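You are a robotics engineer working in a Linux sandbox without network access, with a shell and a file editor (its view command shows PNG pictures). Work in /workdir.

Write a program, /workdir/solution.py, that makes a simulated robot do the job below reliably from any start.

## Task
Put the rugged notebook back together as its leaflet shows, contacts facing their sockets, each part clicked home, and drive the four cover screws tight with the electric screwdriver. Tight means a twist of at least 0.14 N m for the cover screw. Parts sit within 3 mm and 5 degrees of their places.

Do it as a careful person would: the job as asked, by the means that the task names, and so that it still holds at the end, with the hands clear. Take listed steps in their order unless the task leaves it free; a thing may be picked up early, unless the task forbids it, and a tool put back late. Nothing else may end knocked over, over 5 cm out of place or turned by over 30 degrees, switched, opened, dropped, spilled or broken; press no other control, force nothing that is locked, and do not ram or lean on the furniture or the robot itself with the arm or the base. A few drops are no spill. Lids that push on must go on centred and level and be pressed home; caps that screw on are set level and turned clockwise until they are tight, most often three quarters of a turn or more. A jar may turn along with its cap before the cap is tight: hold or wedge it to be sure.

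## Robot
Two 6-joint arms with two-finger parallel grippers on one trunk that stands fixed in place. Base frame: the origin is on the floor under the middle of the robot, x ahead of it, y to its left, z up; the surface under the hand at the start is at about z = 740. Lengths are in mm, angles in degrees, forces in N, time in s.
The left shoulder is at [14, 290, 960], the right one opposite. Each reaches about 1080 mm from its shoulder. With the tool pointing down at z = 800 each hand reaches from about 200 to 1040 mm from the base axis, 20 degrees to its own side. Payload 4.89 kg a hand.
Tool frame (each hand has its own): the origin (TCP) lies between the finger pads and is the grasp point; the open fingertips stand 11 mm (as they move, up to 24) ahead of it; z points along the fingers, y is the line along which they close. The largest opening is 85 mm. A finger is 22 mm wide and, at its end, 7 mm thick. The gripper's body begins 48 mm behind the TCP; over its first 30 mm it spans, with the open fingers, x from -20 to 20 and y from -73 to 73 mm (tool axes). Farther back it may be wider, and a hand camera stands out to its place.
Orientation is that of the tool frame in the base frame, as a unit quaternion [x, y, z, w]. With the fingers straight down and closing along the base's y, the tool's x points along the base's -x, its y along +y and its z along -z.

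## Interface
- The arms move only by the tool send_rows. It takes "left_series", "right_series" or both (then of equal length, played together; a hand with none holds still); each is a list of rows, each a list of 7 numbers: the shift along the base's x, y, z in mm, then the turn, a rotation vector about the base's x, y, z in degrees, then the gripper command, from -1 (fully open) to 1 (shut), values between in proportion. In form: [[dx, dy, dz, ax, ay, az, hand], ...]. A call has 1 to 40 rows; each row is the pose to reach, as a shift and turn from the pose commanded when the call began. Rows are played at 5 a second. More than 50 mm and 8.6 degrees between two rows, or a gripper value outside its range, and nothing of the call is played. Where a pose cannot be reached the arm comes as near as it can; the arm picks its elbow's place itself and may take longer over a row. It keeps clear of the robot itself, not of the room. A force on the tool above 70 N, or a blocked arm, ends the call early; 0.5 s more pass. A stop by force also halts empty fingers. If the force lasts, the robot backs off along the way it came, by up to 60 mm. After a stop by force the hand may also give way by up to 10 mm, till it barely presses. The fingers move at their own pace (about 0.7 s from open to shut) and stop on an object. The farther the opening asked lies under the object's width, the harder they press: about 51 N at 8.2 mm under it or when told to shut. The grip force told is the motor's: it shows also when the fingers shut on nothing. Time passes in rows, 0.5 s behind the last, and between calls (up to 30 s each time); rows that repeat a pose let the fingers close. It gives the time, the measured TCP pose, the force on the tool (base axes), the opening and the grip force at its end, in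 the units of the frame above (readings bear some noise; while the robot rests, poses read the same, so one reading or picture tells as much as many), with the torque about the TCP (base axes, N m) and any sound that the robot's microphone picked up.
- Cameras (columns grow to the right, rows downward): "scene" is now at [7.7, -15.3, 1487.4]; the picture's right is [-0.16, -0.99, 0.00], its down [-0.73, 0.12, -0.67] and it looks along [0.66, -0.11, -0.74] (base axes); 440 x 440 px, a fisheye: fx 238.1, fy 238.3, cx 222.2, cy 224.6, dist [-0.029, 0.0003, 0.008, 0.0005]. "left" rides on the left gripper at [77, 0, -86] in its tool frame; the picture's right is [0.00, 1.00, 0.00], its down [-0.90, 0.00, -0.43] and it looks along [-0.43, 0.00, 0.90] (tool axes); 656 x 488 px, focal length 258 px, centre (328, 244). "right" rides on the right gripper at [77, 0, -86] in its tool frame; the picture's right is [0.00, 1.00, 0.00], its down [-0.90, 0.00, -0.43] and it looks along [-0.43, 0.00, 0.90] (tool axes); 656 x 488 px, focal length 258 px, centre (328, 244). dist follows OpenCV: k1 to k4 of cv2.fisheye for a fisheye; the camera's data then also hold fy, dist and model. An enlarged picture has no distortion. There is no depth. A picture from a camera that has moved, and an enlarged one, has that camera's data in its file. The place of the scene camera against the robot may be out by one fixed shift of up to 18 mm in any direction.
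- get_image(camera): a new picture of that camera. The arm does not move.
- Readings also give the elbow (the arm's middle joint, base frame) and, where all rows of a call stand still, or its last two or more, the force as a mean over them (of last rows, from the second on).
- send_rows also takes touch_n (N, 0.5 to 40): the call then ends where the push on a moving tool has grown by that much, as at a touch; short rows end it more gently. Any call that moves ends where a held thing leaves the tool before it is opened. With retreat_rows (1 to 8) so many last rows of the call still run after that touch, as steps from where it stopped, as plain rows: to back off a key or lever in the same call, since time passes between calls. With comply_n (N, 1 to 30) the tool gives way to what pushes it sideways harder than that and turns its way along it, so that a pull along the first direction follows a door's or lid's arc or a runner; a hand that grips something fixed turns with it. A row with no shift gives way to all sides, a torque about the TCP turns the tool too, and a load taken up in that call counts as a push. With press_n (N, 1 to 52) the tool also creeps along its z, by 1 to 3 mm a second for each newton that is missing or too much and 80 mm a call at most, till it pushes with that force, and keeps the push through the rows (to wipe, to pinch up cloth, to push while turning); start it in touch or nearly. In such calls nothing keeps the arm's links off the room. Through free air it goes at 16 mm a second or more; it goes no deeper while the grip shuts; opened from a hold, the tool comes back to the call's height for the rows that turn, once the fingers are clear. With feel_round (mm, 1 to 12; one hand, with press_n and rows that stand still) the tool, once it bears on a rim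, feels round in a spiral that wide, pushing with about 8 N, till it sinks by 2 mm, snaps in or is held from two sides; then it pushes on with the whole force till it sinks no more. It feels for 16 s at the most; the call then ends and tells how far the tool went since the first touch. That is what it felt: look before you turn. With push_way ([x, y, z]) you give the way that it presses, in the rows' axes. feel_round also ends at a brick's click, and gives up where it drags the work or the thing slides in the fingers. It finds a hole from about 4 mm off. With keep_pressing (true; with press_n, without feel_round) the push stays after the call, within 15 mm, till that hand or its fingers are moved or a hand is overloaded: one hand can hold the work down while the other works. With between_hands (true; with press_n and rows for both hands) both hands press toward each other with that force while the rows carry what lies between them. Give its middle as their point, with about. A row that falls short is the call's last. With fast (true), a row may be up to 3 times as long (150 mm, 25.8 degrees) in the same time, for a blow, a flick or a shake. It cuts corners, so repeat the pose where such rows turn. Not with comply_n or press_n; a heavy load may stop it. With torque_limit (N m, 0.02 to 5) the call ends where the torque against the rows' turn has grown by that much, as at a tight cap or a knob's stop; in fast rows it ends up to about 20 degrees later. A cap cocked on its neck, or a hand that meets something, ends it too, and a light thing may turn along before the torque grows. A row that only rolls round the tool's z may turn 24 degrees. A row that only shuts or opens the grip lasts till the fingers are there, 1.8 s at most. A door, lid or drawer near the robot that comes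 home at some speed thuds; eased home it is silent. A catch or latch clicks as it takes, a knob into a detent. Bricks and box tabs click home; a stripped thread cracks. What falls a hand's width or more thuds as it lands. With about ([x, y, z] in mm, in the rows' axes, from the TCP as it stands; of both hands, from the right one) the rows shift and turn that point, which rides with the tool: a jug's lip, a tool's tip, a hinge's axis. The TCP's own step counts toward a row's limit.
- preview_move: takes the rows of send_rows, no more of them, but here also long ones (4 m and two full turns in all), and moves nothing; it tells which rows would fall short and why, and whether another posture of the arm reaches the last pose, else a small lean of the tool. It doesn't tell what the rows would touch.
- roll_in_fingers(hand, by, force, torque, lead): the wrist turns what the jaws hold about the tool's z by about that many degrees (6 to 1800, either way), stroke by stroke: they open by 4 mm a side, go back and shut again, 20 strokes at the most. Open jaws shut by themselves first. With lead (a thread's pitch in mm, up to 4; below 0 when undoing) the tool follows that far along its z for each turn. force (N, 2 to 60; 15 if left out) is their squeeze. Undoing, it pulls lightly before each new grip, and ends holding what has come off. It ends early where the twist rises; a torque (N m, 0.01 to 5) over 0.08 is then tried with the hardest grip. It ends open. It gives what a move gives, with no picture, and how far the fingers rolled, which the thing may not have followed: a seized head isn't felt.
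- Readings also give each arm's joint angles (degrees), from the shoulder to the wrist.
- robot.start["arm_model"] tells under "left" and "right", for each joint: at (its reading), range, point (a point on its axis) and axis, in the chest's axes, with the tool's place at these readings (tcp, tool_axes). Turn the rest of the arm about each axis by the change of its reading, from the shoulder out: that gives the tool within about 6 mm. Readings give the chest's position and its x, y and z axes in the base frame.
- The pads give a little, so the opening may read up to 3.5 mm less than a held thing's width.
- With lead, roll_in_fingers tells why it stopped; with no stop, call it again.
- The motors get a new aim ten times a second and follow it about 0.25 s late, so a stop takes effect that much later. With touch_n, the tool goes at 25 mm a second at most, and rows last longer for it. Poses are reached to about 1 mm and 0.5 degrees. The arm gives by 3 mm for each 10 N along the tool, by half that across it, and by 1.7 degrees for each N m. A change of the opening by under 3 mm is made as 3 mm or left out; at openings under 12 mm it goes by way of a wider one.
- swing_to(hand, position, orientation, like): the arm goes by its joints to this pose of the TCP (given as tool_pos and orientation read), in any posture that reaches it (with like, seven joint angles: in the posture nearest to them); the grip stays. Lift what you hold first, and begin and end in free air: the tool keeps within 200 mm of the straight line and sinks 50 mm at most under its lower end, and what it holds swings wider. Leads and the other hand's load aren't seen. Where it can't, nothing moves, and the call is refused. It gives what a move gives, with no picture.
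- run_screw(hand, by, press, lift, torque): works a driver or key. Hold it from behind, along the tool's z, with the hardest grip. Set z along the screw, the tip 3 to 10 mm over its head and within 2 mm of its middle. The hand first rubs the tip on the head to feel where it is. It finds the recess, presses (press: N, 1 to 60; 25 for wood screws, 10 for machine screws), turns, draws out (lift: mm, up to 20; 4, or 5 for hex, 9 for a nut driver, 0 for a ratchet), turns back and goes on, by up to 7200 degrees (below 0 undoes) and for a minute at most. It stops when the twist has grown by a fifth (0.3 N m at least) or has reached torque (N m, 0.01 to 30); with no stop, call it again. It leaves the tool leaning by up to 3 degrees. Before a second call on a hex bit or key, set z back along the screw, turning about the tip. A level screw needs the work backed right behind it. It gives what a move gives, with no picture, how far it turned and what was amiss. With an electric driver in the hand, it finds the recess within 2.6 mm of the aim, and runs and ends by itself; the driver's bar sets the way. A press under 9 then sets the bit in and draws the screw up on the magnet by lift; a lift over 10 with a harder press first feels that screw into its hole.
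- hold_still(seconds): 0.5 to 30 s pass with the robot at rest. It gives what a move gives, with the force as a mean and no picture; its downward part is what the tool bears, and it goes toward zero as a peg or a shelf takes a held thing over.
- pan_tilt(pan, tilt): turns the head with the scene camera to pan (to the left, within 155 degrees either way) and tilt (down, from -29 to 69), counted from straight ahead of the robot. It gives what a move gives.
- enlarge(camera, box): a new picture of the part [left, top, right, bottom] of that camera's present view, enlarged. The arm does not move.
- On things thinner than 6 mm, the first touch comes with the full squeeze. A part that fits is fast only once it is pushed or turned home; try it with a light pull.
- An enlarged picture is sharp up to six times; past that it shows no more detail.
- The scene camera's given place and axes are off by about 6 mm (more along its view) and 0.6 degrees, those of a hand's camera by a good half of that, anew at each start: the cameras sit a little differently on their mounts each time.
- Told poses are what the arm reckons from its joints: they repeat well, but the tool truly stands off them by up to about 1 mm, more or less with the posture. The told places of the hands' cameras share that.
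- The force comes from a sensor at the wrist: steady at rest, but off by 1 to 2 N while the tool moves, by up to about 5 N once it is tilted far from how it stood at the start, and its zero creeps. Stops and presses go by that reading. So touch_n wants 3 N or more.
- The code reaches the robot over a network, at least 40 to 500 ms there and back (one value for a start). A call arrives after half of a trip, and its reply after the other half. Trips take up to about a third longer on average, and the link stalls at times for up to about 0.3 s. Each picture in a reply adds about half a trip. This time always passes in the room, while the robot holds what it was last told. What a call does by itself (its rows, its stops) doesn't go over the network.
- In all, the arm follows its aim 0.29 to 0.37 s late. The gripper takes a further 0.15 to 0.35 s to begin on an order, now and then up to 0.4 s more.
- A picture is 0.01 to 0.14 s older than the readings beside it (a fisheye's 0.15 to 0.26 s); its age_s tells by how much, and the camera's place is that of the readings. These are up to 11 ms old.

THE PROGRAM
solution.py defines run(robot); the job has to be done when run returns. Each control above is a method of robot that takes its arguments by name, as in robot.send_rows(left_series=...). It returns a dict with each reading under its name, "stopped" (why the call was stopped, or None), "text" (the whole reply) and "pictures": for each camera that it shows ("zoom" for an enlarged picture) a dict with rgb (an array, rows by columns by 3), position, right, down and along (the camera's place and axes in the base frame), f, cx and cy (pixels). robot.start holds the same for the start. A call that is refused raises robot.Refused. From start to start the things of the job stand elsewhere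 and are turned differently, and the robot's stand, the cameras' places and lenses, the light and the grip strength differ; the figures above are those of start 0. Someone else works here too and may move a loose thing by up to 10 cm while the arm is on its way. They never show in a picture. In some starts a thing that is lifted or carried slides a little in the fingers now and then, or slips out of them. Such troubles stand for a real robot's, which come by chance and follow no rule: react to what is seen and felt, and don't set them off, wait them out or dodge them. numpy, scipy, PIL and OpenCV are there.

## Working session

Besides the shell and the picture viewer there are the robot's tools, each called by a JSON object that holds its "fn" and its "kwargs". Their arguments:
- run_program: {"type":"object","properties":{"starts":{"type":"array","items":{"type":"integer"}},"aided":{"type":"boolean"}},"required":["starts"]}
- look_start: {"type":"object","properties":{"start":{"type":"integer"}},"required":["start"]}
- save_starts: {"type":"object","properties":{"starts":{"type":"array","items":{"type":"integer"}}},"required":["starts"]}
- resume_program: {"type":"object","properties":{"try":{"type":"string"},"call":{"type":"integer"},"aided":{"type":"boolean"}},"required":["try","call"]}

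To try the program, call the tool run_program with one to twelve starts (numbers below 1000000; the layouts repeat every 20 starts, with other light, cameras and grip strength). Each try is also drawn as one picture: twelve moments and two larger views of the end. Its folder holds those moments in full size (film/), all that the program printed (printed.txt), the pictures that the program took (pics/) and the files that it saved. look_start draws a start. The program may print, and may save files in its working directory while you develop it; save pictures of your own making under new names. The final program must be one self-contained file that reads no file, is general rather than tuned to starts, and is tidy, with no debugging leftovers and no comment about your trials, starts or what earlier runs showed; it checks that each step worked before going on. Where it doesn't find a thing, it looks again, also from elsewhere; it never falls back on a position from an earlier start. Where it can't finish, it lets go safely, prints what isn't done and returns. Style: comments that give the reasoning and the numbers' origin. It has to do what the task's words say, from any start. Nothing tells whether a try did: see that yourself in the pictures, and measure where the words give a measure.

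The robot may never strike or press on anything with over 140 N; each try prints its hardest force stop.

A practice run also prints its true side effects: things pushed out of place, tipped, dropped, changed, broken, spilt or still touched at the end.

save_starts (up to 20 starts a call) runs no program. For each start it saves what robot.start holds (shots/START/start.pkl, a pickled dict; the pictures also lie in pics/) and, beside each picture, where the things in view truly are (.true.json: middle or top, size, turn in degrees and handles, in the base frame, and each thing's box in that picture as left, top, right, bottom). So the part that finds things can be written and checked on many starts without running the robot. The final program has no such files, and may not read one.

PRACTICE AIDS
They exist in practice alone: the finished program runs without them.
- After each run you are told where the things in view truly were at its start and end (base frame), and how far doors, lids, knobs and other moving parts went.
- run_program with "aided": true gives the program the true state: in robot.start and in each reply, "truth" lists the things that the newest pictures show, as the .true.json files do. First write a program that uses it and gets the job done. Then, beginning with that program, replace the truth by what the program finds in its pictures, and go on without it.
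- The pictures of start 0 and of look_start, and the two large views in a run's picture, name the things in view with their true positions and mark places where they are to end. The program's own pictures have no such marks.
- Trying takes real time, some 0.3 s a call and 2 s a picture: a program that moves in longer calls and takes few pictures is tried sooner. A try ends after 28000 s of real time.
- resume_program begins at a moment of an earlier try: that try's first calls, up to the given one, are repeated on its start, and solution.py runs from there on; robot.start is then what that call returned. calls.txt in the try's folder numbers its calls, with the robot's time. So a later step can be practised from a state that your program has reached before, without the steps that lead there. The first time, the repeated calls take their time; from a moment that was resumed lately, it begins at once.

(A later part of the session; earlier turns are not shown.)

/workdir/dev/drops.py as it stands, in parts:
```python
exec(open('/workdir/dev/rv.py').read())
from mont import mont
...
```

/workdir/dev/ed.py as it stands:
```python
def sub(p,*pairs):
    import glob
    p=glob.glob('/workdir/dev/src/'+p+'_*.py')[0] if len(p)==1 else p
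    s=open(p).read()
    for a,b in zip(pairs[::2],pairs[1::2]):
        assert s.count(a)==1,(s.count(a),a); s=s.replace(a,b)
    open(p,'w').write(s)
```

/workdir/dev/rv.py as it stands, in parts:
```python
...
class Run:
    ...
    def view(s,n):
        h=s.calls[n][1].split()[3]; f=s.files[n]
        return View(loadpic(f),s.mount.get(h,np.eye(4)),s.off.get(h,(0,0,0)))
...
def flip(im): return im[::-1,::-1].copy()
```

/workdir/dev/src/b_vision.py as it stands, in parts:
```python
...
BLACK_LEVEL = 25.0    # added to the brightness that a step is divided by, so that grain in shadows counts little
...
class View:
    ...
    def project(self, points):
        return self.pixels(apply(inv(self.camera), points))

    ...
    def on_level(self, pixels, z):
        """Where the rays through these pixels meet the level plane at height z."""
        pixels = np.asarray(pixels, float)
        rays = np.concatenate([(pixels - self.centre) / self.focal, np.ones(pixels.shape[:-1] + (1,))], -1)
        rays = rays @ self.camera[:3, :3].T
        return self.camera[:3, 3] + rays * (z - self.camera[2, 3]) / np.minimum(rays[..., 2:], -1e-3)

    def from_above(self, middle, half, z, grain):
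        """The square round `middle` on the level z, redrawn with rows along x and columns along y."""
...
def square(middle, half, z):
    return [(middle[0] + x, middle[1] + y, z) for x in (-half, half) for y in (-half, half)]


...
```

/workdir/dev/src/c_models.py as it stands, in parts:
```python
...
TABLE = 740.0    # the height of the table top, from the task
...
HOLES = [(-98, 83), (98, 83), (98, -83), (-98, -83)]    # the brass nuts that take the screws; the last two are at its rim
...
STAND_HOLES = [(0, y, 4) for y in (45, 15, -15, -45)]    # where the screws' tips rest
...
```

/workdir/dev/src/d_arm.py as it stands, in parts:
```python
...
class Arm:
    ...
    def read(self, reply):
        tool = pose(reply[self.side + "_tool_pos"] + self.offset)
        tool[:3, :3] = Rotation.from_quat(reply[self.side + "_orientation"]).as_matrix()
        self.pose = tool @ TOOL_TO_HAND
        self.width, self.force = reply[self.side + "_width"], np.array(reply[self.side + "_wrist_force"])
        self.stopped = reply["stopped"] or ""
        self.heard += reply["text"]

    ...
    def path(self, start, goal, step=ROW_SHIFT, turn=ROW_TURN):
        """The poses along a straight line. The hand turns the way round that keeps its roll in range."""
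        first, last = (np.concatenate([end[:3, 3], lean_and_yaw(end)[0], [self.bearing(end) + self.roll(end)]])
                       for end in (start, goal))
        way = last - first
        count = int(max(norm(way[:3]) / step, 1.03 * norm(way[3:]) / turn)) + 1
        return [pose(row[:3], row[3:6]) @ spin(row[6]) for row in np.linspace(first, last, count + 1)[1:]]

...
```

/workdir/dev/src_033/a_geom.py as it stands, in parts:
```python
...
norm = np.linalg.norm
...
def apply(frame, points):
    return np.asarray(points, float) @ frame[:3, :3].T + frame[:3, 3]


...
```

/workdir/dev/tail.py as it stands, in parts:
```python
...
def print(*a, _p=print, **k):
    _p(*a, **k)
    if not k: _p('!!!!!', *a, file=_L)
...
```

View /tmp/a.png

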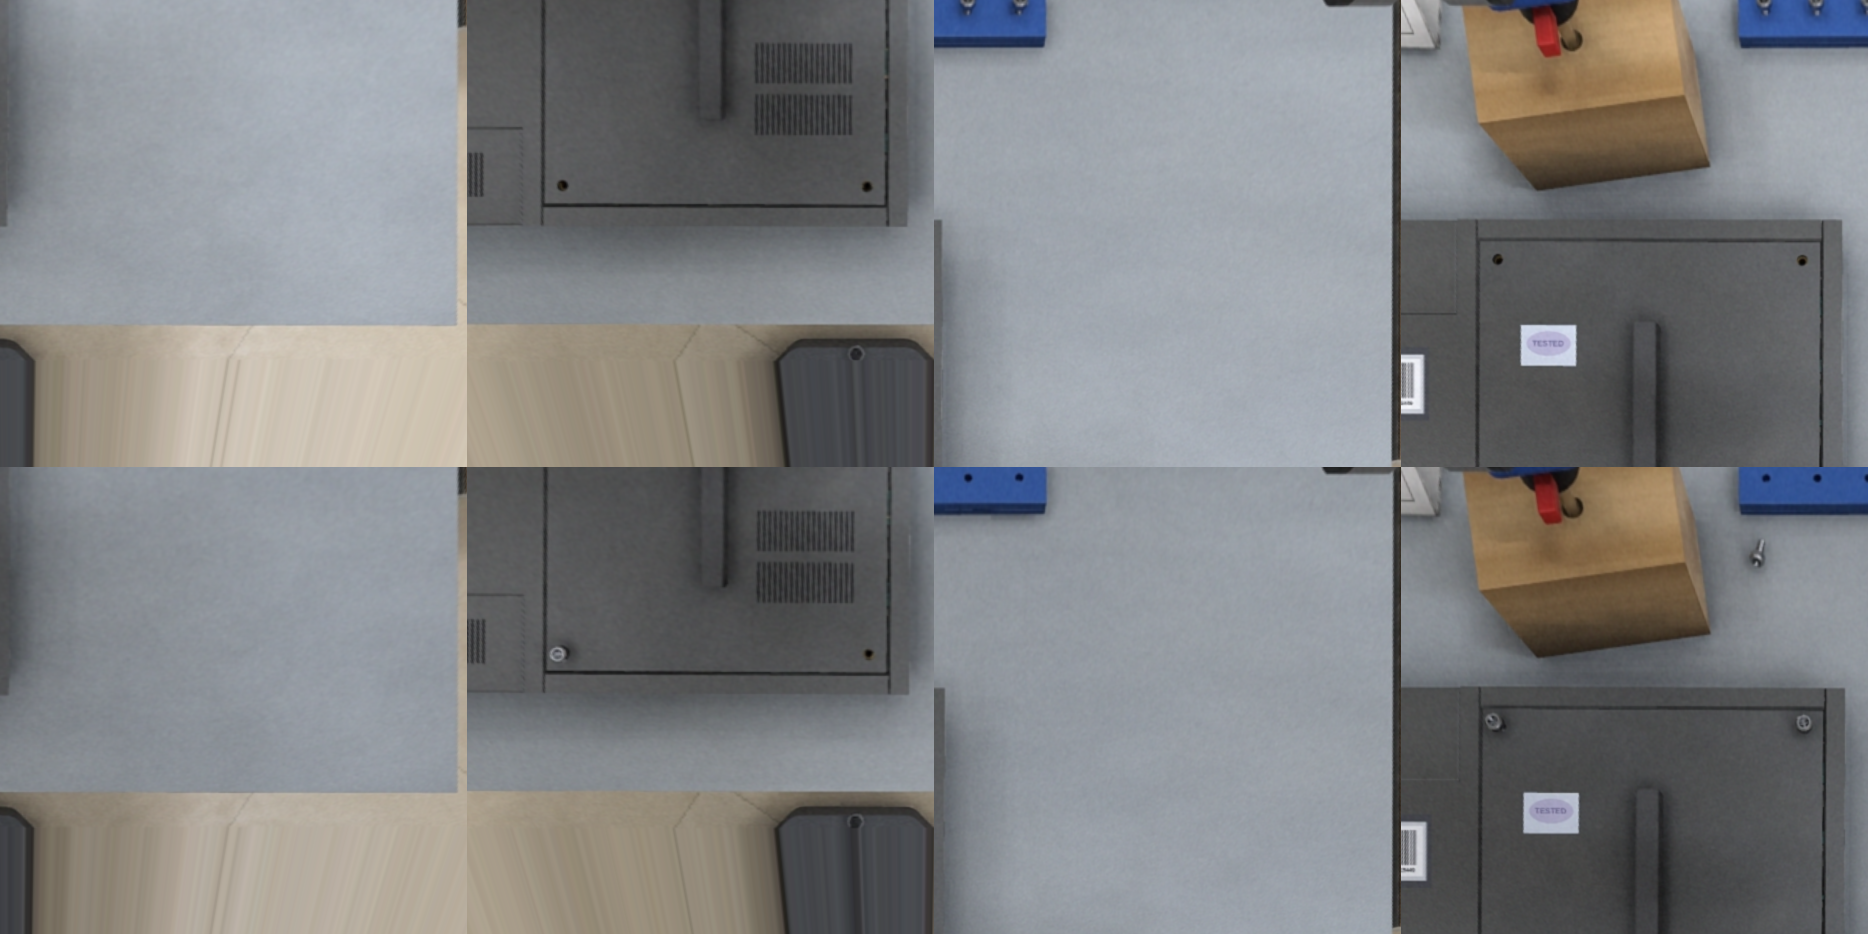

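```bash
cd /workdir; cat > /tmp/t1.py <<'E'
exec(open('/workdir/dev/rv.py').read())
def changes(before, after, middle, half, z, known, k=5):
    grain, near = 0.6, np.ones((k, k))
    (old, seen, _), (new, also_seen, ground) = (view.from_above(middle, half, z, grain) for view in (before, after))
    old, new = np.log(old + BLACK_LEVEL), np.log(new + BLACK_LEVEL)
    new -= cv2.GaussianBlur(new - old, (0, 0), 15 / grain)
    change = np.maximum(new - cv2.dilate(old, near), cv2.erode(old, near) - new).max(2).clip(0, 0.2) * seen * also_seen
    for point in after.on_level(after.project(known), z):
        change[norm(ground - point[:2], axis=2) < 10] = 0
    patches = cv2.GaussianBlur(change, (0, 0), 3 / grain) - cv2.GaussianBlur(change, (0, 0), 9 / grain)
    peaks = (patches == cv2.dilate(patches, np.ones((41, 41)))) & (patches > 0.004)
    return [(plain, after.project((*point, z))) for plain, point in zip(patches[peaks], ground[peaks])]
for name in ('036_start0','036_start5','036_start7','036_start11'):
    R=Run(name); N=R.N
    mid=apply(N,(0,-110,0)); ms=square(mid,130,TABLE)
    ns=[n for n in R.calls if all(n+j in R.files and R.calls[n+j][1].split()[3]=='right' for j in range(4)) and n-1 not in R.files and n>40]
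    for n in ns[1:]:
        tr=[np.array(eval(x)) for j in range(4) for x in re.findall(r'screw(\[[^\]]*\])',R.calls[n+j][1])]
        tr=np.unique(tr,axis=0)
        hs=apply(N,[(*e,48) for e in HOLES]); served=[h for h in hs if any(norm(t[:2]-h[:2])<4 for t in tr)]
        loose=[t for t in tr if norm(hs[:,:2]-t[:2],axis=1).min()>4]
        known=[*served,*apply(R.st['things']['stand'],np.add(STAND_HOLES,(0,0,10)))]
        for k in (3,5):
          out=[]
          for j,m in enumerate(ms):
            vb,va=R.view(ns[0]+j),R.view(n+j)
            for p,px in changes(vb,va,m,140,TABLE,known,k):
                d=min([norm(va.on_level(px,t[2])-t) for t in loose]+[999]); out.append((round(float(p)*1000),'*' if d<10 else str(np.round(va.on_level(px,TABLE)[:2]))))
          print(name,n,k,len(loose),*[f'{a}{b}' for a,b in sorted(out,reverse=True)[:7]])
E
cd dev; python3 /tmp/t1.py
```

```text
036_start0 136 3 2 109* 96* 72[ 950. -496.] 63[ 957. -545.] 60[ 957. -519.] 53[957. -50.] 49[590. -89.]
036_start0 136 5 2 110* 97* 69[ 951. -496.] 57[ 957. -544.] 53[ 957. -518.] 49[590. -89.] 48[957. -97.]
036_start0 163 3 1 99* 54[ 944. -498.] 46[ 957. -547.] 45[946. -89.] 42[591. -89.] 40[800. -89.] 37[ 941. -528.]
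036_start0 163 5 1 100* 50[ 944. -497.] 42[591. -89.] 35[800. -90.] 31[ 957. -545.] 29[945. -87.] 28[ 957. -520.]
036_start0 185 3 1 101* 61[ 939. -529.] 51[957. -50.] 51[ 941. -500.] 48[944. -89.] 47[590. -89.] 38[799. -89.]
036_start0 185 5 1 102* 56[ 939. -529.] 50[944. -83.] 49[ 940. -499.] 47[590. -89.] 43[957. -50.] 39[943. -61.]
036_start5 144 3 2 101* 99* 98[911. 113.] 85[911. 132.] 70[ 911. -327.] 66[ 911. -354.] 56*
036_start5 144 5 2 103* 101* 98[911. 113.] 77[911. 131.] 61[ 911. -329.] 56[ 911. -354.] 56*
036_start5 165 3 2 101[911. 113.] 101* 95* 83[911. 131.] 71[ 911. -327.] 60* 53[541. 109.]
036_start5 165 5 2 103* 102[911. 113.] 97* 76[911. 132.] 61[ 911. -327.] 60* 54[541. 109.]
036_start5 190 3 1 98* 55[540. 109.] 51[699. -79.] 50[662. -79.] 46[755. 109.] 45[633. -79.] 44[749. -79.]
036_start5 190 5 1 100* 55[540. 109.] 45[755. 109.] 29[697. -80.] 25[772. -81.] 25[739. -80.] 23[582.  19.]
036_start5 211 3 1 96* 59[541. 108.] 49[698. -79.] 46[665. -79.] 44[911. 107.] 42[637. -79.] 41[612. -79.]
036_start5 211 5 1 98* 59[541. 109.] 36[755. 109.] 19[747. -69.] 19[669.  20.] 19[597.  18.] 18[911. 107.]
036_start5 237 3 1 98[911. 114.] 95* 72[911. 131.] 57[ 911. -326.] 52[540. 109.] 49[617. -79.] 48[647. -79.]
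036_start5 237 5 1 97* 90[911. 114.] 60[911. 139.] 53[540. 109.] 47[756. 108.] 32[699. -80.] 32[679. -80.]
036_start5 262 3 1 96* 73[911. 116.] 53[911. 143.] 52[540. 109.] 47[673. -79.] 45[712. -79.] 42[756. 108.]
036_start5 262 5 1 98* 52[540. 109.] 41[757. 108.] 39[911. 117.] 26[911. 144.] 24[712. -79.] 21[581. -93.]
036_start7 135 3 2 106* 103* 61[752. 121.] 58[751. 147.] 50[ 756. -295.] 41[598. 115.] 41[ 754. -323.]
036_start7 135 5 2 109* 107* 61[752. 122.] 57[751. 146.] 46[ 757. -295.] 38[389. 109.] 35[597. 116.]
036_start7 153 3 2 108* 102* 65[752. 122.] 61[751. 147.] 50[ 757. -295.] 47[598. 115.] 40[389. 109.]
036_start7 153 5 2 111* 106* 65[753. 123.] 59[751. 147.] 49[ 758. -295.] 41[596. 117.] 39[389. 109.]
036_start7 172 3 2 107* 105* 47[ 300. -105.] 46[598. 115.] 44[388. 109.] 39[ 548. -365.] 28[ 293. -107.]
036_start7 172 5 2 109* 109* 44[388. 109.] 39[597. 117.] 22[683. -85.] 22[407. -77.] 20[ 548. -365.]
036_start7 191 3 2 107* 106* 65[751. 147.] 60[752. 121.] 49[ 759. -296.] 43[598. 115.] 41[389. 109.]
036_start7 191 5 2 110* 109* 64[751. 147.] 60[753. 121.] 56[ 761. -297.] 41[389. 109.] 41[ 756. -323.]
036_start11 84 3 4 86[326. -72.] 83[ 327. -200.] 82[ 327. -252.] 78[ 326. -254.] 72[ 328. -113.] 72[ 326. -175.] 69[606. -79.]
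036_start11 84 5 4 91[326. -72.] 88[ 327. -200.] 86[ 326. -254.] 80[ 327. -252.] 74[327. -94.] 74[ 328. -113.] 73[ 343. -235.]
036_start11 160 3 2 108* 89[328. -73.] 82[ 328. -200.] 80[ 328. -252.] 78[ 327. -173.] 76[ 327. -254.] 73[ 330. -116.]
036_start11 160 5 2 111* 93[328. -73.] 87[ 328. -199.] 82[ 326. -254.] 78[ 327. -252.] 77[328. -94.] 76[ 331. -117.]
036_start11 180 3 2 109* 87[327. -73.] 82[ 328. -200.] 81[ 328. -252.] 76[ 327. -254.] 74[ 327. -175.] 71[328. -94.]
036_start11 180 5 2 111* 92[327. -73.] 86[ 328. -200.] 83[ 326. -254.] 79[ 327. -252.] 76[328. -94.] 72[ 343. -235.]
036_start11 204 3 1 108* 89[331. -76.] 86[ 331. -196.] 78[ 331. -116.] 78[ 330. -250.] 76[ 330. -137.] 71[331. -96.]
036_start11 204 5 1 110* 93[331. -76.] 91[ 331. -196.] 81[ 331. -116.] 78[ 343. -235.] 73[779. -29.] 72[330. -96.]
```

```bash
cd /workdir; awk '/===== 4/{c++} c>=1' runs/036_start7/log.txt | sed 's/ module.*cover\[[^]]*\]//' | cut -c1-220 | grep -v "  search\|settle_pose\|   locate\|      fit take_screw" | head -90
```

```text
===== 4 setting screw 3 in its hole call 129
#130 t204 r r2  [524.8 98.7 849.0 0.1 -0.2 0.5] F [0.6, -0.3, -0.1] w 85.3  
#131 t206 r r6  [524.2 -139.9 886.3 0.3 -0.2 0.0] F [0.3, 0.2, 0.0] w 85.3  
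#132 t208 r r5  [672.8 -139.9 886.5 0.1 -0.1 -0.0] F [0.3, -0.1, 0.3] w 85.3  
#133 t208 enlarge right [172, 59, 482, 290]y-90t0 screw[588, 99, 780]y-108t0 screw[635, -123, 743]y-123t76 screw[615, -141, 743]y54t77 screw[392, 98, 780]y-105t0 screwdriver[674, 103, 899]y-90t0
#134 t211 r r7  [503.9 -95.3 1103.8 0.1 -0.2 -0.0] F [0.5, -0.1, 0.1] w 85.3  
#135 t211 enlarge right [8, 0, 420, 307]y-90t0 screw[588, 99, 780]y-108t0 screw[635, -123, 743]y-123t76 screw[615, -141, 743]y54t77 screw[392, 98, 780]y-105t0 screwdriver[674, 103, 899]y-90t0 module[580, 696, 765]y-90t0 
#136 t211 enlarge right [233, 0, 645, 306]y-90t0 screw[588, 99, 780]y-108t0 screw[635, -123, 743]y-123t76 screw[615, -141, 743]y54t77 screw[392, 98, 780]y-105t0 screwdriver[674, 103, 899]y-90t0 module[580, 696, 765]y-90t
#137 t211 enlarge right [123, 128, 368, 310]y-90t0 screw[588, 99, 780]y-108t0 screw[635, -123, 743]y-123t76 screw[615, -141, 743]y54t77 screw[392, 98, 780]y-105t0 screwdriver[674, 103, 899]y-90t0 module[580, 696, 765]y-9
#138 t211 enlarge right [286, 127, 531, 309]y-90t0 screw[588, 99, 780]y-108t0 screw[635, -123, 743]y-123t76 screw[615, -141, 743]y54t77 screw[392, 98, 780]y-105t0 screwdriver[674, 103, 899]y-90t0 module[580, 696, 765]y-9
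#139 t214 r r7  [326.6 -75.0 832.5 0.0 -0.2 0.0] F [0.2, -0.2, 0.4] w 85.3  
#140 t215 r r2  [326.7 -75.4 824.4 0.1 -0.1 -0.0] F [0.3, -0.1, 0.2] w 85.3  
#141 t215 enlarge right [260, 141, 397, 242]y-90t0 screw[588, 99, 780]y-108t0 screw[635, -123, 743]y-123t76 screw[615, -141, 743]y54t77 screw[392, 98, 780]y-105t0 module[580, 696, 765]y-90t0
#142 t217 r r1  [327.0 -75.1 832.3 0.1 -0.1 -0.0] F [-0.2, -0.4, 0.1] w 85.3  
#143 t220 r r13  [429.4 -560.1 1050.3 0.2 -0.1 -0.0] F [0.7, 0.0, 0.2] w 85.3  
#144 t223 l r11  [608.3 118.5 993.1 0.2 0.1 0.0] F [0.5, 0.6, 0.4] w 85.3  
#145 t223 enlarge left [271, 234, 381, 315]y-90t0 screw[588, 99, 780]y-108t0 screw[635, -123, 743]y-123t76 screw[615, -141, 743]y54t77 screw[392, 98, 780]y-105t0 screwdriver[674, 103, 899]y-90t0
    find_fallen_screw -> [756.2 140.9 741.6 75.4 -13.3 80.0] 0.8s
!!!!! Trouble in setting screw 3 in its hole: a fallen screw lies too close to the screwdriver.
#146 t225 l r5  [466.0 14.5 1029.1 0.1 0.0 0.1] F [1.0, 0.4, 0.2] w 85.3  
#147 t225 enlarge left [85, 0, 563, 355]y-90t0 screw[588, 99, 780]y-108t0 screw[635, -123, 743]y-123t76 screw[615, -141, 743]y54t77 screw[392, 98, 780]y-105t0 screwdriver[674, 103, 899]y-90t0
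#148 t225 enlarge left [0, 0, 656, 488]y-90t0 screw[588, 99, 780]y-108t0 screw[635, -123, 743]y-123t76 screw[615, -141, 743]y54t77 screw[392, 98, 780]y-105t0 screwdriver[674, 103, 899]y-90t0
===== 4 setting screw 3 in its hole call 148
#149 t230 l r13  [429.0 559.6 1050.2 0.1 0.0 0.1] F [0.4, -0.3, 0.2] w 85.3  
#150 t233 r r12  [672.4 -139.7 886.6 0.1 -0.1 -0.0] F [-0.1, -0.3, 0.2] w 85.3  
#151 t233 enlarge right [172, 60, 481, 290]y-90t0 screw[588, 99, 780]y-108t0 screw[635, -123, 743]y-123t76 screw[615, -141, 743]y54t77 screw[392, 98, 780]y-105t0 screwdriver[674, 103, 899]y-90t0
#152 t236 r r7  [503.9 -95.3 1103.9 0.1 -0.2 -0.0] F [0.2, -0.2, 0.1] w 85.3  
#153 t236 enlarge right [8, 0, 420, 307]y-90t0 screw[588, 99, 780]y-108t0 screw[635, -123, 743]y-123t76 screw[615, -141, 743]y54t77 screw[392, 98, 780]y-105t0 screwdriver[674, 103, 899]y-90t0 module[580, 696, 765]y-90t0 
#154 t236 enlarge right [233, 0, 645, 306]y-90t0 screw[588, 99, 780]y-108t0 screw[635, -123, 743]y-123t76 screw[615, -141, 743]y54t77 screw[392, 98, 780]y-105t0 screwdriver[674, 103, 899]y-90t0 module[580, 696, 765]y-90t
#155 t236 enlarge right [123, 128, 368, 310]y-90t0 screw[588, 99, 780]y-108t0 screw[635, -123, 743]y-123t76 screw[615, -141, 743]y54t77 screw[392, 98, 780]y-105t0 screwdriver[674, 103, 899]y-90t0 module[580, 696, 765]y-9
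#156 t236 enlarge right [286, 127, 531, 309]y-90t0 screw[588, 99, 780]y-108t0 screw[635, -123, 743]y-123t76 screw[615, -141, 743]y54t77 screw[392, 98, 780]y-105t0 screwdriver[674, 103, 899]y-90t0 module[580, 696, 765]y-9
#157 t239 r r7  [648.0 -146.1 832.7 0.1 0.0 0.0] F [0.4, -0.5, 0.4] w 85.3  
#158 t240 r r2  [647.5 -145.8 824.3 0.1 -0.1 -0.0] F [0.3, 0.2, 0.6] w 85.3  
#159 t240 enlarge right [259, 141, 396, 242]y-90t0 screw[588, 99, 780]y-108t0 screw[635, -123, 743]y-123t76 screw[615, -141, 743]y54t77 screw[392, 98, 780]y-105t0 screwdriver[674, 103, 899]y-90t0
    find_fallen_screw -> [610.0 -135.0 741.6 49.2 58.7 140.0] 0.6s
#160 t242 r r1  [647.5 -145.9 832.7 0.1 -0.1 -0.0] F [-0.1, -0.3, 0.0] w 85.3  
#161 t246 r r18  [624.2 -146.5 832.6 -0.0 -0.1 139.8] F [0.3, -0.2, 0.3] w 20.5  
#162 t247 r r2  [623.8 -146.6 800.4 0.0 0.0 139.7] F [0.1, 0.1, 0.8] w 20.5  
#163 t248 r r2  [623.7 -146.7 778.0 0.0 0.0 139.7] F [0.1, 0.4, 0.3] w 20.5  
#164 t250 r r10 {'touch_n': 4.0} [623.5 -146.5 773.0 0.0 0.0 140.2] F [-0.4, 0.5, 0.7] w 20.5 stopped in row 6 (right hand): the force on the tool changed by as muc 
!!!!! Trouble in setting screw 3 in its hole: the fingers came down on something beside the screw.
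#165 t251 r r2  [623.7 -146.5 831.8 -0.0 -0.1 140.2] F [-0.2, 0.2, 0.0] w 20.5  
#166 t256 r r19  [467.0 15.1 1028.5 0.2 0.3 0.1] F [0.3, -0.4, 0.0] w 85.3  
#167 t256 enlarge right [83, 0, 568, 361]y-90t0 screw[588, 99, 780]y-108t0 screw[635, -123, 743]y-123t76 screw[615, -141, 743]y54t77 screw[392, 98, 780]y-105t0 screwdriver[674, 103, 899]y-90t0
#168 t256 enlarge right [0, 0, 656, 488]y-90t0 screw[588, 99, 780]y-108t0 screw[635, -123, 743]y-123t76 screw[615, -141, 743]y54t77 screw[392, 98, 780]y-105t0 screwdriver[674, 103, 899]y-90t0
===== 4 setting screw 3 in its hole call 168
#169 t259 r r8  [673.2 -140.3 886.0 0.3 0.3 0.2] F [-0.5, 0.2, 0.4] w 85.3  
#170 t259 enlarge right [172, 60, 482, 291]y-90t0 screw[588, 99, 780]y-108t0 screw[635, -123, 743]y-123t76 screw[615, -141, 743]y54t77 screw[392, 98, 780]y-105t0 screwdriver[674, 103, 899]y-90t0
#171 t262 r r7  [504.6 -95.3 1102.9 0.2 0.2 0.1] F [0.2, -0.2, -0.2] w 85.3  
#172 t262 enlarge right [9, 0, 420, 305]y-90t0 screw[588, 99, 780]y-108t0 screw[635, -123, 743]y-123t76 screw[615, -141, 743]y54t77 screw[392, 98, 780]y-105t0 screwdriver[674, 103, 899]y-90t0 module[580, 696, 765]y-90t0 
#173 t262 enlarge right [233, 0, 642, 304]y-90t0 screw[588, 99, 780]y-108t0 screw[635, -123, 743]y-123t76 screw[615, -141, 743]y54t77 screw[392, 98, 780]y-105t0 screwdriver[674, 103, 899]y-90t0 module[580, 696, 765]y-90t
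#174 t262 enlarge right [123, 129, 368, 311]y-90t0 screw[588, 99, 780]y-108t0 screw[635, -123, 743]y-123t76 screw[615, -141, 743]y54t77 screw[392, 98, 780]y-105t0 screwdriver[674, 103, 899]y-90t0 module[580, 696, 765]y-9
#175 t262 enlarge right [286, 129, 530, 311]y-90t0 screw[588, 99, 780]y-108t0 screw[635, -123, 743]y-123t76 screw[615, -141, 743]y54t77 screw[392, 98, 780]y-105t0 screwdriver[674, 103, 899]y-90t0 module[580, 696, 765]y-9
#176 t266 r r7  [649.4 -146.5 832.0 0.2 0.2 0.1] F [0.0, -0.3, 0.5] w 85.3  
#177 t267 r r2  [649.3 -146.6 823.9 0.2 0.0 0.1] F [0.0, -0.2, 0.5] w 85.3  
#178 t267 enlarge right [260, 141, 396, 243]y-90t0 screw[588, 99, 780]y-108t0 screw[635, -123, 743]y-123t76 screw[615, -141, 743]y54t77 screw[392, 98, 780]y-105t0 screwdriver[674, 103, 899]y-90t0
    find_fallen_screw -> [610.0 -135.3 741.6 49.2 58.7 140.0] 0.6s
#179 t268 r r1  [649.9 -146.3 831.6 0.2 0.0 0.1] F [0.0, 0.0, -0.2] w 85.3  
#180 t272 r r18  [624.0 -146.8 831.9 -0.0 0.3 140.1] F [0.4, 0.0, 0.0] w 20.0  
#181 t274 r r2  [624.2 -146.8 799.4 -0.1 -0.1 140.0] F [0.1, -0.1, 0.1] w 20.0  
#182 t275 r r2  [623.9 -146.6 777.2 -0.1 -0.1 140.0] F [0.3, -0.2, 0.4] w 20.0  
#183 t277 r r10 {'touch_n': 4.0} [624.0 -147.3 773.2 -0.1 -0.1 140.0] F [0.0, 0.0, 1.1] w 20.0 stopped in row 6 (right hand): the force on the tool changed by as muc 
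!!!!! Trouble in setting screw 3 in its hole: the fingers came down on something beside the screw.
#184 t278 r r2  [623.7 -147.5 832.6 -0.1 -0.1 140.0] F [0.2, 0.0, 0.1] w 20.0  
#185 t282 r r19  [465.4 15.1 1029.1 -0.1 -0.3 0.0] F [0.4, 0.1, 0.0] w 85.3  
#186 t282 enlarge right [85, 0, 571, 362]y-90t0 screw[588, 99, 780]y-108t0 screw[635, -123, 743]y-123t76 screw[615, -141, 743]y54t77 screw[392, 98, 780]y-105t0 screwdriver[674, 103, 899]y-90t0
#187 t282 enlarge right [0, 0, 656, 488]y-90t0 screw[588, 99, 780]y-108t0 screw[635, -123, 743]y-123t76 screw[615, -141, 743]y54t77 screw[392, 98, 780]y-105t0 screwdriver[674, 103, 899]y-90t0
===== 4 setting screw 3 in its hole call 187
#188 t286 r r8  [673.1 -140.4 885.7 0.0 -0.3 0.1] F [-0.1, 0.2, 0.4] w 85.3  
#189 t286 enlarge right [173, 58, 484, 289]y-90t0 screw[588, 99, 780]y-108t0 screw[635, -123, 743]y-123t76 screw[615, -141, 743]y54t77 screw[392, 98, 780]y-105t0 screwdriver[674, 103, 899]y-90t0
#190 t288 r r7  [503.5 -94.7 1103.0 -0.1 -0.5 0.1] F [0.5, 0.0, -0.3] w 85.3  
#191 t288 enlarge right [7, 0, 422, 309]y-90t0 screw[588, 99, 780]y-108t0 screw[635, -123, 743]y-123t76 screw[615, -141, 743]y54t77 screw[392, 98, 780]y-105t0 screwdriver[674, 103, 899]y-90t0 module[580, 696, 765]y-90t0 
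#192 t288 enlarge right [234, 0, 649, 309]y-90t0 screw[588, 99, 780]y-108t0 screw[635, -123, 743]y-123t76 screw[615, -141, 743]y54t77 screw[392, 98, 780]y-105t0 screwdriver[674, 103, 899]y-90t0 module[580, 696, 765]y-90t
#193 t288 enlarge right [124, 127, 368, 309]y-90t0 screw[588, 99, 780]y-108t0 screw[635, -123, 743]y-123t76 screw[615, -141, 743]y54t77 screw[392, 98, 780]y-105t0 screwdriver[674, 103, 899]y-90t0 module[580, 696, 765]y-9
#194 t288 enlarge right [287, 127, 532, 309]y-90t0 screw[588, 99, 780]y-108t0 screw[635, -123, 743]y-123t76 screw[615, -141, 743]y54t77 screw[392, 98, 780]y-105t0 screwdriver[674, 103, 899]y-90t0 module[580, 696, 765]y-9
#195 t293 r r11  [430.0 -560.0 1049.9 0.0 -0.5 0.1] F [0.4, 0.1, -0.1] w 85.3  
#196 t296 l r12  [609.3 116.9 993.3 0.2 0.1 0.0] F [-0.2, 0.5, -0.1] w 85.3  
#197 t296 enlarge left [271, 234, 381, 315]y-90t0 screw[588, 99, 780]y-108t0 screw[635, -123, 743]y-123t76 screw[615, -141, 743]y54t77 screw[392, 98, 780]y-105t0 screwdriver[674, 103, 899]y-90t0
    find_fallen_screw -> [755.9 140.6 741.6 75.4 -13.3 80.0] 0.6s
!!!!! Trouble in setting screw 3 in its hole: a fallen screw lies too close to the screwdriver.
#198 t300 l r12  [429.2 560.0 1050.1 0.1 0.0 0.1] F [0.7, 0.0, -0.2] w 85.3  
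!!!!! Not done: setting screw 3 in its hole; setting screw 4 in its hole.
END t 299.6 cpu 16.987799326
```

```bash
cd /workdir; for r in 028 029 030 031 032 033; do echo == $r; python3 dev/st.py $r | cut -c1-420; done
```

```text
== 028
1 END t 43.  0#12:!!!!! TROUBLE finding the notebook and the screwdriver the n | 0#22:!!!!! TROUBLE finding the notebook and the screwdriver the n | 0#32:!!!!! TROUBLE finding the notebook and the screwdriver the n | 0#42:!!!!! TROUBLE finding the notebook and the screwdriver the n | 0#52:!!!!! TROUBLE finding the notebook and the screwdriver the n | 0#62:!!!!! TROUBLE finding the notebook and the screwdriver the n
8 END t 42.  0#12:!!!!! TROUBLE finding the notebook and the screwdriver the n | 0#22:!!!!! TROUBLE finding the notebook and the screwdriver the n | 0#32:!!!!! TROUBLE finding the notebook and the screwdriver the n | 0#42:!!!!! TROUBLE finding the notebook and the screwdriver the n | 0#52:!!!!! TROUBLE finding the notebook and the screwdriver the n | 0#62:!!!!! TROUBLE finding the notebook and the screwdriver the n
== 029
1 END t 6.5  CRASH
8 END t 6.5  CRASH
== 030
8 END t 592 38/38/38/25/38 6#179:!!!!! TROUBLE setting screw 1 in its hole the screw no longe | 6#199:feel_round z804.5 | 8#240:feel_round z804.3
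== 031
0 END t 441 38/38/25/38 3#86:!!!!! TROUBLE fitting the battery it no longer lies where it | 5#162:!!!!! TROUBLE fitting the base cover it did not click | 5#171:!!!!! TROUBLE fitting the base cover it slipped out of the f | 5#195:!!!!! TROUBLE fitting the base cover it did not click | 5#219:!!!!! TROUBLE fitting the base cover it did not click | 5#243:!!!!! TROUBLE fitting the base cover it did not click | 5#267:!!!!!
3 END t 82.  0#14:!!!!! TROUBLE finding the notebook and the screwdriver the n | 0#27:!!!!! TROUBLE finding the notebook and the screwdriver the n | 0#40:!!!!! TROUBLE finding the notebook and the screwdriver the n | 0#53:!!!!! TROUBLE finding the notebook and the screwdriver the n | 0#66:!!!!! TROUBLE finding the notebook and the screwdriver the n | 0#79:!!!!! TROUBLE finding the notebook and the screwdriver the n
4 END t 577 38/25/38/25/38 6#167:feel_round z803.2
5 END t 92.  0#14:!!!!! TROUBLE finding the notebook and the screwdriver the n | 0#27:!!!!! TROUBLE finding the notebook and the screwdriver the n | 0#40:!!!!! TROUBLE finding the notebook and the screwdriver the n | 0#53:!!!!! TROUBLE finding the notebook and the screwdriver the n | 0#66:!!!!! TROUBLE finding the notebook and the screwdriver the n | 0#79:!!!!! TROUBLE finding the notebook and the screwdriver the n
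7 END t 548 38/52/38/25/38 
9 END t 608 38/25/38/25/38 3#86:!!!!! TROUBLE fitting the battery it no longer lies where it
12 END t 602 52/52/52/25/52 
14 END t 628 38/38/38/25/38 
16 END t 543 38/38/38/38 5#157:!!!!! TROUBLE fitting the base cover it did not click | 5#182:!!!!! TROUBLE fitting the base cover it did not click | 5#206:!!!!! TROUBLE fitting the base cover it did not click | 5#230:!!!!! TROUBLE fitting the base cover it did not click | 5#254:!!!!! TROUBLE fitting the base cover it did not click | 5#278:!!!!! TROUBLE fitting the base cover it did not click
18 END t 556 38/38/25/25/38 
== 032
0 END t 567 52/38/25/38/38 1#49:grip s0.90 [-0.7, -0.9, -2.8, -0.6, -0.7, 0.0] | 5#165:nb moved
3 END t 622 38/38/38/25/25 5#151:the base cover slipped out of the fingers. | 5#166:grip s0.95 [0.3, -0.0, -7.0, 0.3, -0.2, -0.1] | 6#193:LIMIT | 10#287:the screwdriver does not go into its block.
== 033
1 END t 570 38/52/38/25/38 
2 END t 655 52/52/38/25/38 
5 END t 574 52/38/12/38/38 5#164:nb moved | 8#220:feel_round z803.8
6 END t 458 38/38/38/38/38 5#167:nb moved | 9#241:the screw does not stand in its hole. | 9#246:there is no screw on the stand. | 9#251:there is no screw on the stand. | 9#256:there is no screw on the stand. | 9#261:there is no screw on the stand. | 9#266:there is no screw on the stand. | 9#271:there is no screw on the stand. | 9#276:there is no screw on the stand. | 9#277:setting screw 4 in its hole; driving the scr
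10 END t 695 52/25/25/38/38 2#73:grip s0.88 [-0.8, -0.3, -3.2, -0.4, -0.9, -0.1] | 3#94:the battery slipped out of the fingers. | 3#111:grip s0.88 [0.0, -0.7, -6.3, 0.4, -0.5, 0.1] | 5#179:nb moved | 6#197:feel_round z803.7 | 7#219:the screw does not stand in its hole. | 7#234:the screw's hole does not show. | 7#255:the screw's hole does not show. | 7#276:the screw's hole does not show. | 7#278:the screw slipped out 
11 END t 587  1#49:the fingers did not close on the memory module. | 1#64:the fingers did not close on the memory module. | 1#79:the fingers did not close on the memory module. | 1#94:the fingers did not close on the memory module. | 1#109:the fingers did not close on the memory module. | 1#185:the memory module is nowhere to be seen. | 1#257:the memory module is nowhere to be seen. | 1#332:the memory module is nowhe
13 END t 588 52/38/38/10/38 
15 END t 660 38/25/38/38/38 2#72:grip s0.89 [-0.4, -0.1, -4.8, 0.1, -0.2, -0.0] | 3#94:grip s0.93 [0.8, -0.2, -5.1, 0.0, -0.4, -0.2] | 7#198:feel_round z804.0 | 10#271:grip s0.93 [0.6, 0.4, -3.2, -0.0, -0.1, -0.3] | 10#274:the arm does not get where it is sent.
17 END t 572 52/38/38/38/38 
19 END t 565 52/25/38/25/38 8#222:feel_round z803.9
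23 END t 592 38/52/38/38/25 2#67:the hard disk no longer lies where it was seen. | 3#110:grip s0.72 [3.0, 0.2, -9.2, 0.1, 0.2, 0.1] | 10#281:grip s0.94 [-0.3, 0.2, -3.8, -0.2, 0.2, -0.1] | 10#291:feel_round z943.6
43 END t 551 38/38/38/10/38 
```

```bash
cd /workdir; cat > /tmp/e.py <<'E'
import sys; sys.path.insert(0,'/workdir/dev')
from ed import sub
sub('b','''    grain, near = 0.6, np.ones((3, 3))    # the pose repeats to a pixel of this size
    (old, seen, _), (new, also_seen, ground) = (view.from_above(middle, half, z, grain) for view in (before, after))
    old, new = np.log(old + BLACK_LEVEL), np.log(new + BLACK_LEVEL)
    change = np.maximum(new - cv2.dilate(old, near), cv2.erode(old, near) - new).max(2).clip(0, 0.1) * seen * also_seen
    for point in after.on_level(after.project(known), z):
        change[norm(ground - point[:2], axis=2) < 10] = 0
    patches = cv2.GaussianBlur(change, (0, 0), 3 / grain) - cv2.GaussianBlur(change, (0, 0), 9 / grain)
    peaks = (patches == cv2.dilate(patches, np.ones((41, 41)))) & (patches > 0.004)
''','''    grain, near = 0.6, np.ones((5, 5))    # the pose repeats to two pixels of this size
    (old, seen, _), (new, also_seen, ground) = (view.from_above(middle, half + 15, z, grain) for view in (before, after))
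    old, new = np.log(old + BLACK_LEVEL), np.log(new + BLACK_LEVEL)
    new -= cv2.GaussianBlur(new - old, (0, 0), 15 / grain)    # the light and the exposure drift
    change = np.maximum(new - cv2.dilate(old, near), cv2.erode(old, near) - new).max(2).clip(0, 0.2) * seen * also_seen
    for point in after.on_level(after.project(known), z):
        change[norm(ground - point[:2], axis=2) < 10] = 0
    patches = cv2.GaussianBlur(change, (0, 0), 3 / grain) - cv2.GaussianBlur(change, (0, 0), 9 / grain)
    patches[np.abs(ground - middle[:2]).max(2) > half] = 0
    peaks = (patches == cv2.dilate(patches, np.ones((41, 41)))) & (patches > 0.02)    # a screw has about 0.1
''')
E
python3 /tmp/e.py; python3 - <<'E'
s=open('/tmp/t1.py').read()
a=s.index('def changes'); b=s.index('for name in')
s=s[:a]+s[b:]; s=s.replace('for k in (3,5)','for k in (5,)').replace(',known,k)',',known)').replace('changes(vb,va,m,140','changes(vb,va,np.array(m),135')
open('/tmp/t1.py','w').write(s)
E
cd dev; python3 /tmp/t1.py; cat > /tmp/t2.py <<'E'
exec(open('/workdir/dev/rv.py').read())
R=Run('036_start11'); N=R.N
mid=apply(N,(0,-110,0)); ms=square(mid,130,TABLE)
ns=[n for n in R.calls if all(n+j in R.files and R.calls[n+j][1].split()[3]=='right' for j in range(4)) and n-1 not in R.files and n>40]; print(ns)
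ims=[]
for j,m in enumerate(ms):
    for v in (R.view(ns[0]+j),R.view(ns[2]+j)):
        d,s,g=v.from_above(m,140,TABLE,0.8); ims.append(np.uint8(flip(d*s[...,None]).clip(0,255)))
im=np.vstack([np.hstack(ims[0::2]),np.hstack(ims[1::2])]); cv2.imwrite('/tmp/a.png',im[...,::-1])
E
python3 /tmp/t2.py
```

```text
036_start0 136 5 2 110* 97* 64[ 950. -496.] 51[944. -83.] 49[590. -89.] 48[ 950. -515.] 43[ 950. -539.]
036_start0 163 5 1 100* 49[ 944. -497.] 42[591. -89.] 35[800. -90.] 33[945. -87.] 24[ 941. -527.] 22[ 689. -277.]
036_start0 185 5 1 102* 60[ 939. -529.] 55[944. -83.] 51[ 940. -499.] 47[590. -89.] 40[943. -61.] 33[800. -89.]
036_start5 144 5 2 103* 101* 52[540. 109.] 36[756. 109.] 28[886. -73.] 20[575. 161.]
036_start5 165 5 2 103* 97* 54[541. 109.] 42[755. 109.] 29[582.  19.] 21[906. 112.]
036_start5 190 5 1 100* 55[540. 109.] 45[755. 109.] 29[697. -80.] 25[772. -81.] 25[739. -80.] 23[584. -93.]
036_start5 211 5 1 98* 59[541. 109.] 36[755. 109.]
036_start5 237 5 1 97* 53[540. 109.] 47[756. 108.] 32[699. -80.] 32[679. -80.] 29[906. 114.] 25[885. -97.]
036_start5 262 5 1 98* 52[540. 109.] 41[757. 108.] 24[712. -79.] 23[581. -93.] 21[575. 159.] 20[774. -80.]
036_start7 135 5 2 109* 107* 68[752. 121.] 63[751. 146.] 47[ 754. -323.] 45[ 756. -296.] 38[389. 109.]
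036_start7 153 5 2 111* 106* 73[752. 122.] 64[751. 146.] 49[ 754. -323.] 47[ 756. -296.] 41[596. 117.]
036_start7 172 5 2 109* 109* 44[388. 109.] 39[597. 117.] 22[407. -77.]
036_start7 191 5 2 110* 109* 70[751. 147.] 68[752. 121.] 52[ 755. -323.] 49[ 756. -298.] 41[389. 109.]
036_start11 84 5 4 91[326. -72.] 88[ 327. -200.] 83[ 327. -251.] 74[327. -94.] 74[ 328. -113.] 69[591.  13.] 68[778. -29.]
036_start11 160 5 2 111* 93[328. -73.] 87[ 328. -199.] 81[ 328. -251.] 77[328. -94.] 76[ 331. -117.] 73[ 327. -174.]
036_start11 180 5 2 111* 92[327. -73.] 86[ 328. -200.] 83[ 328. -251.] 76[328. -94.] 72* 71[ 332. -119.]
036_start11 204 5 1 110* 93[331. -76.] 91[ 331. -196.] 81[ 331. -249.] 81[ 331. -116.] 73[779. -29.] 72[330. -96.]
[76, 84, 160, 180, 204]
```

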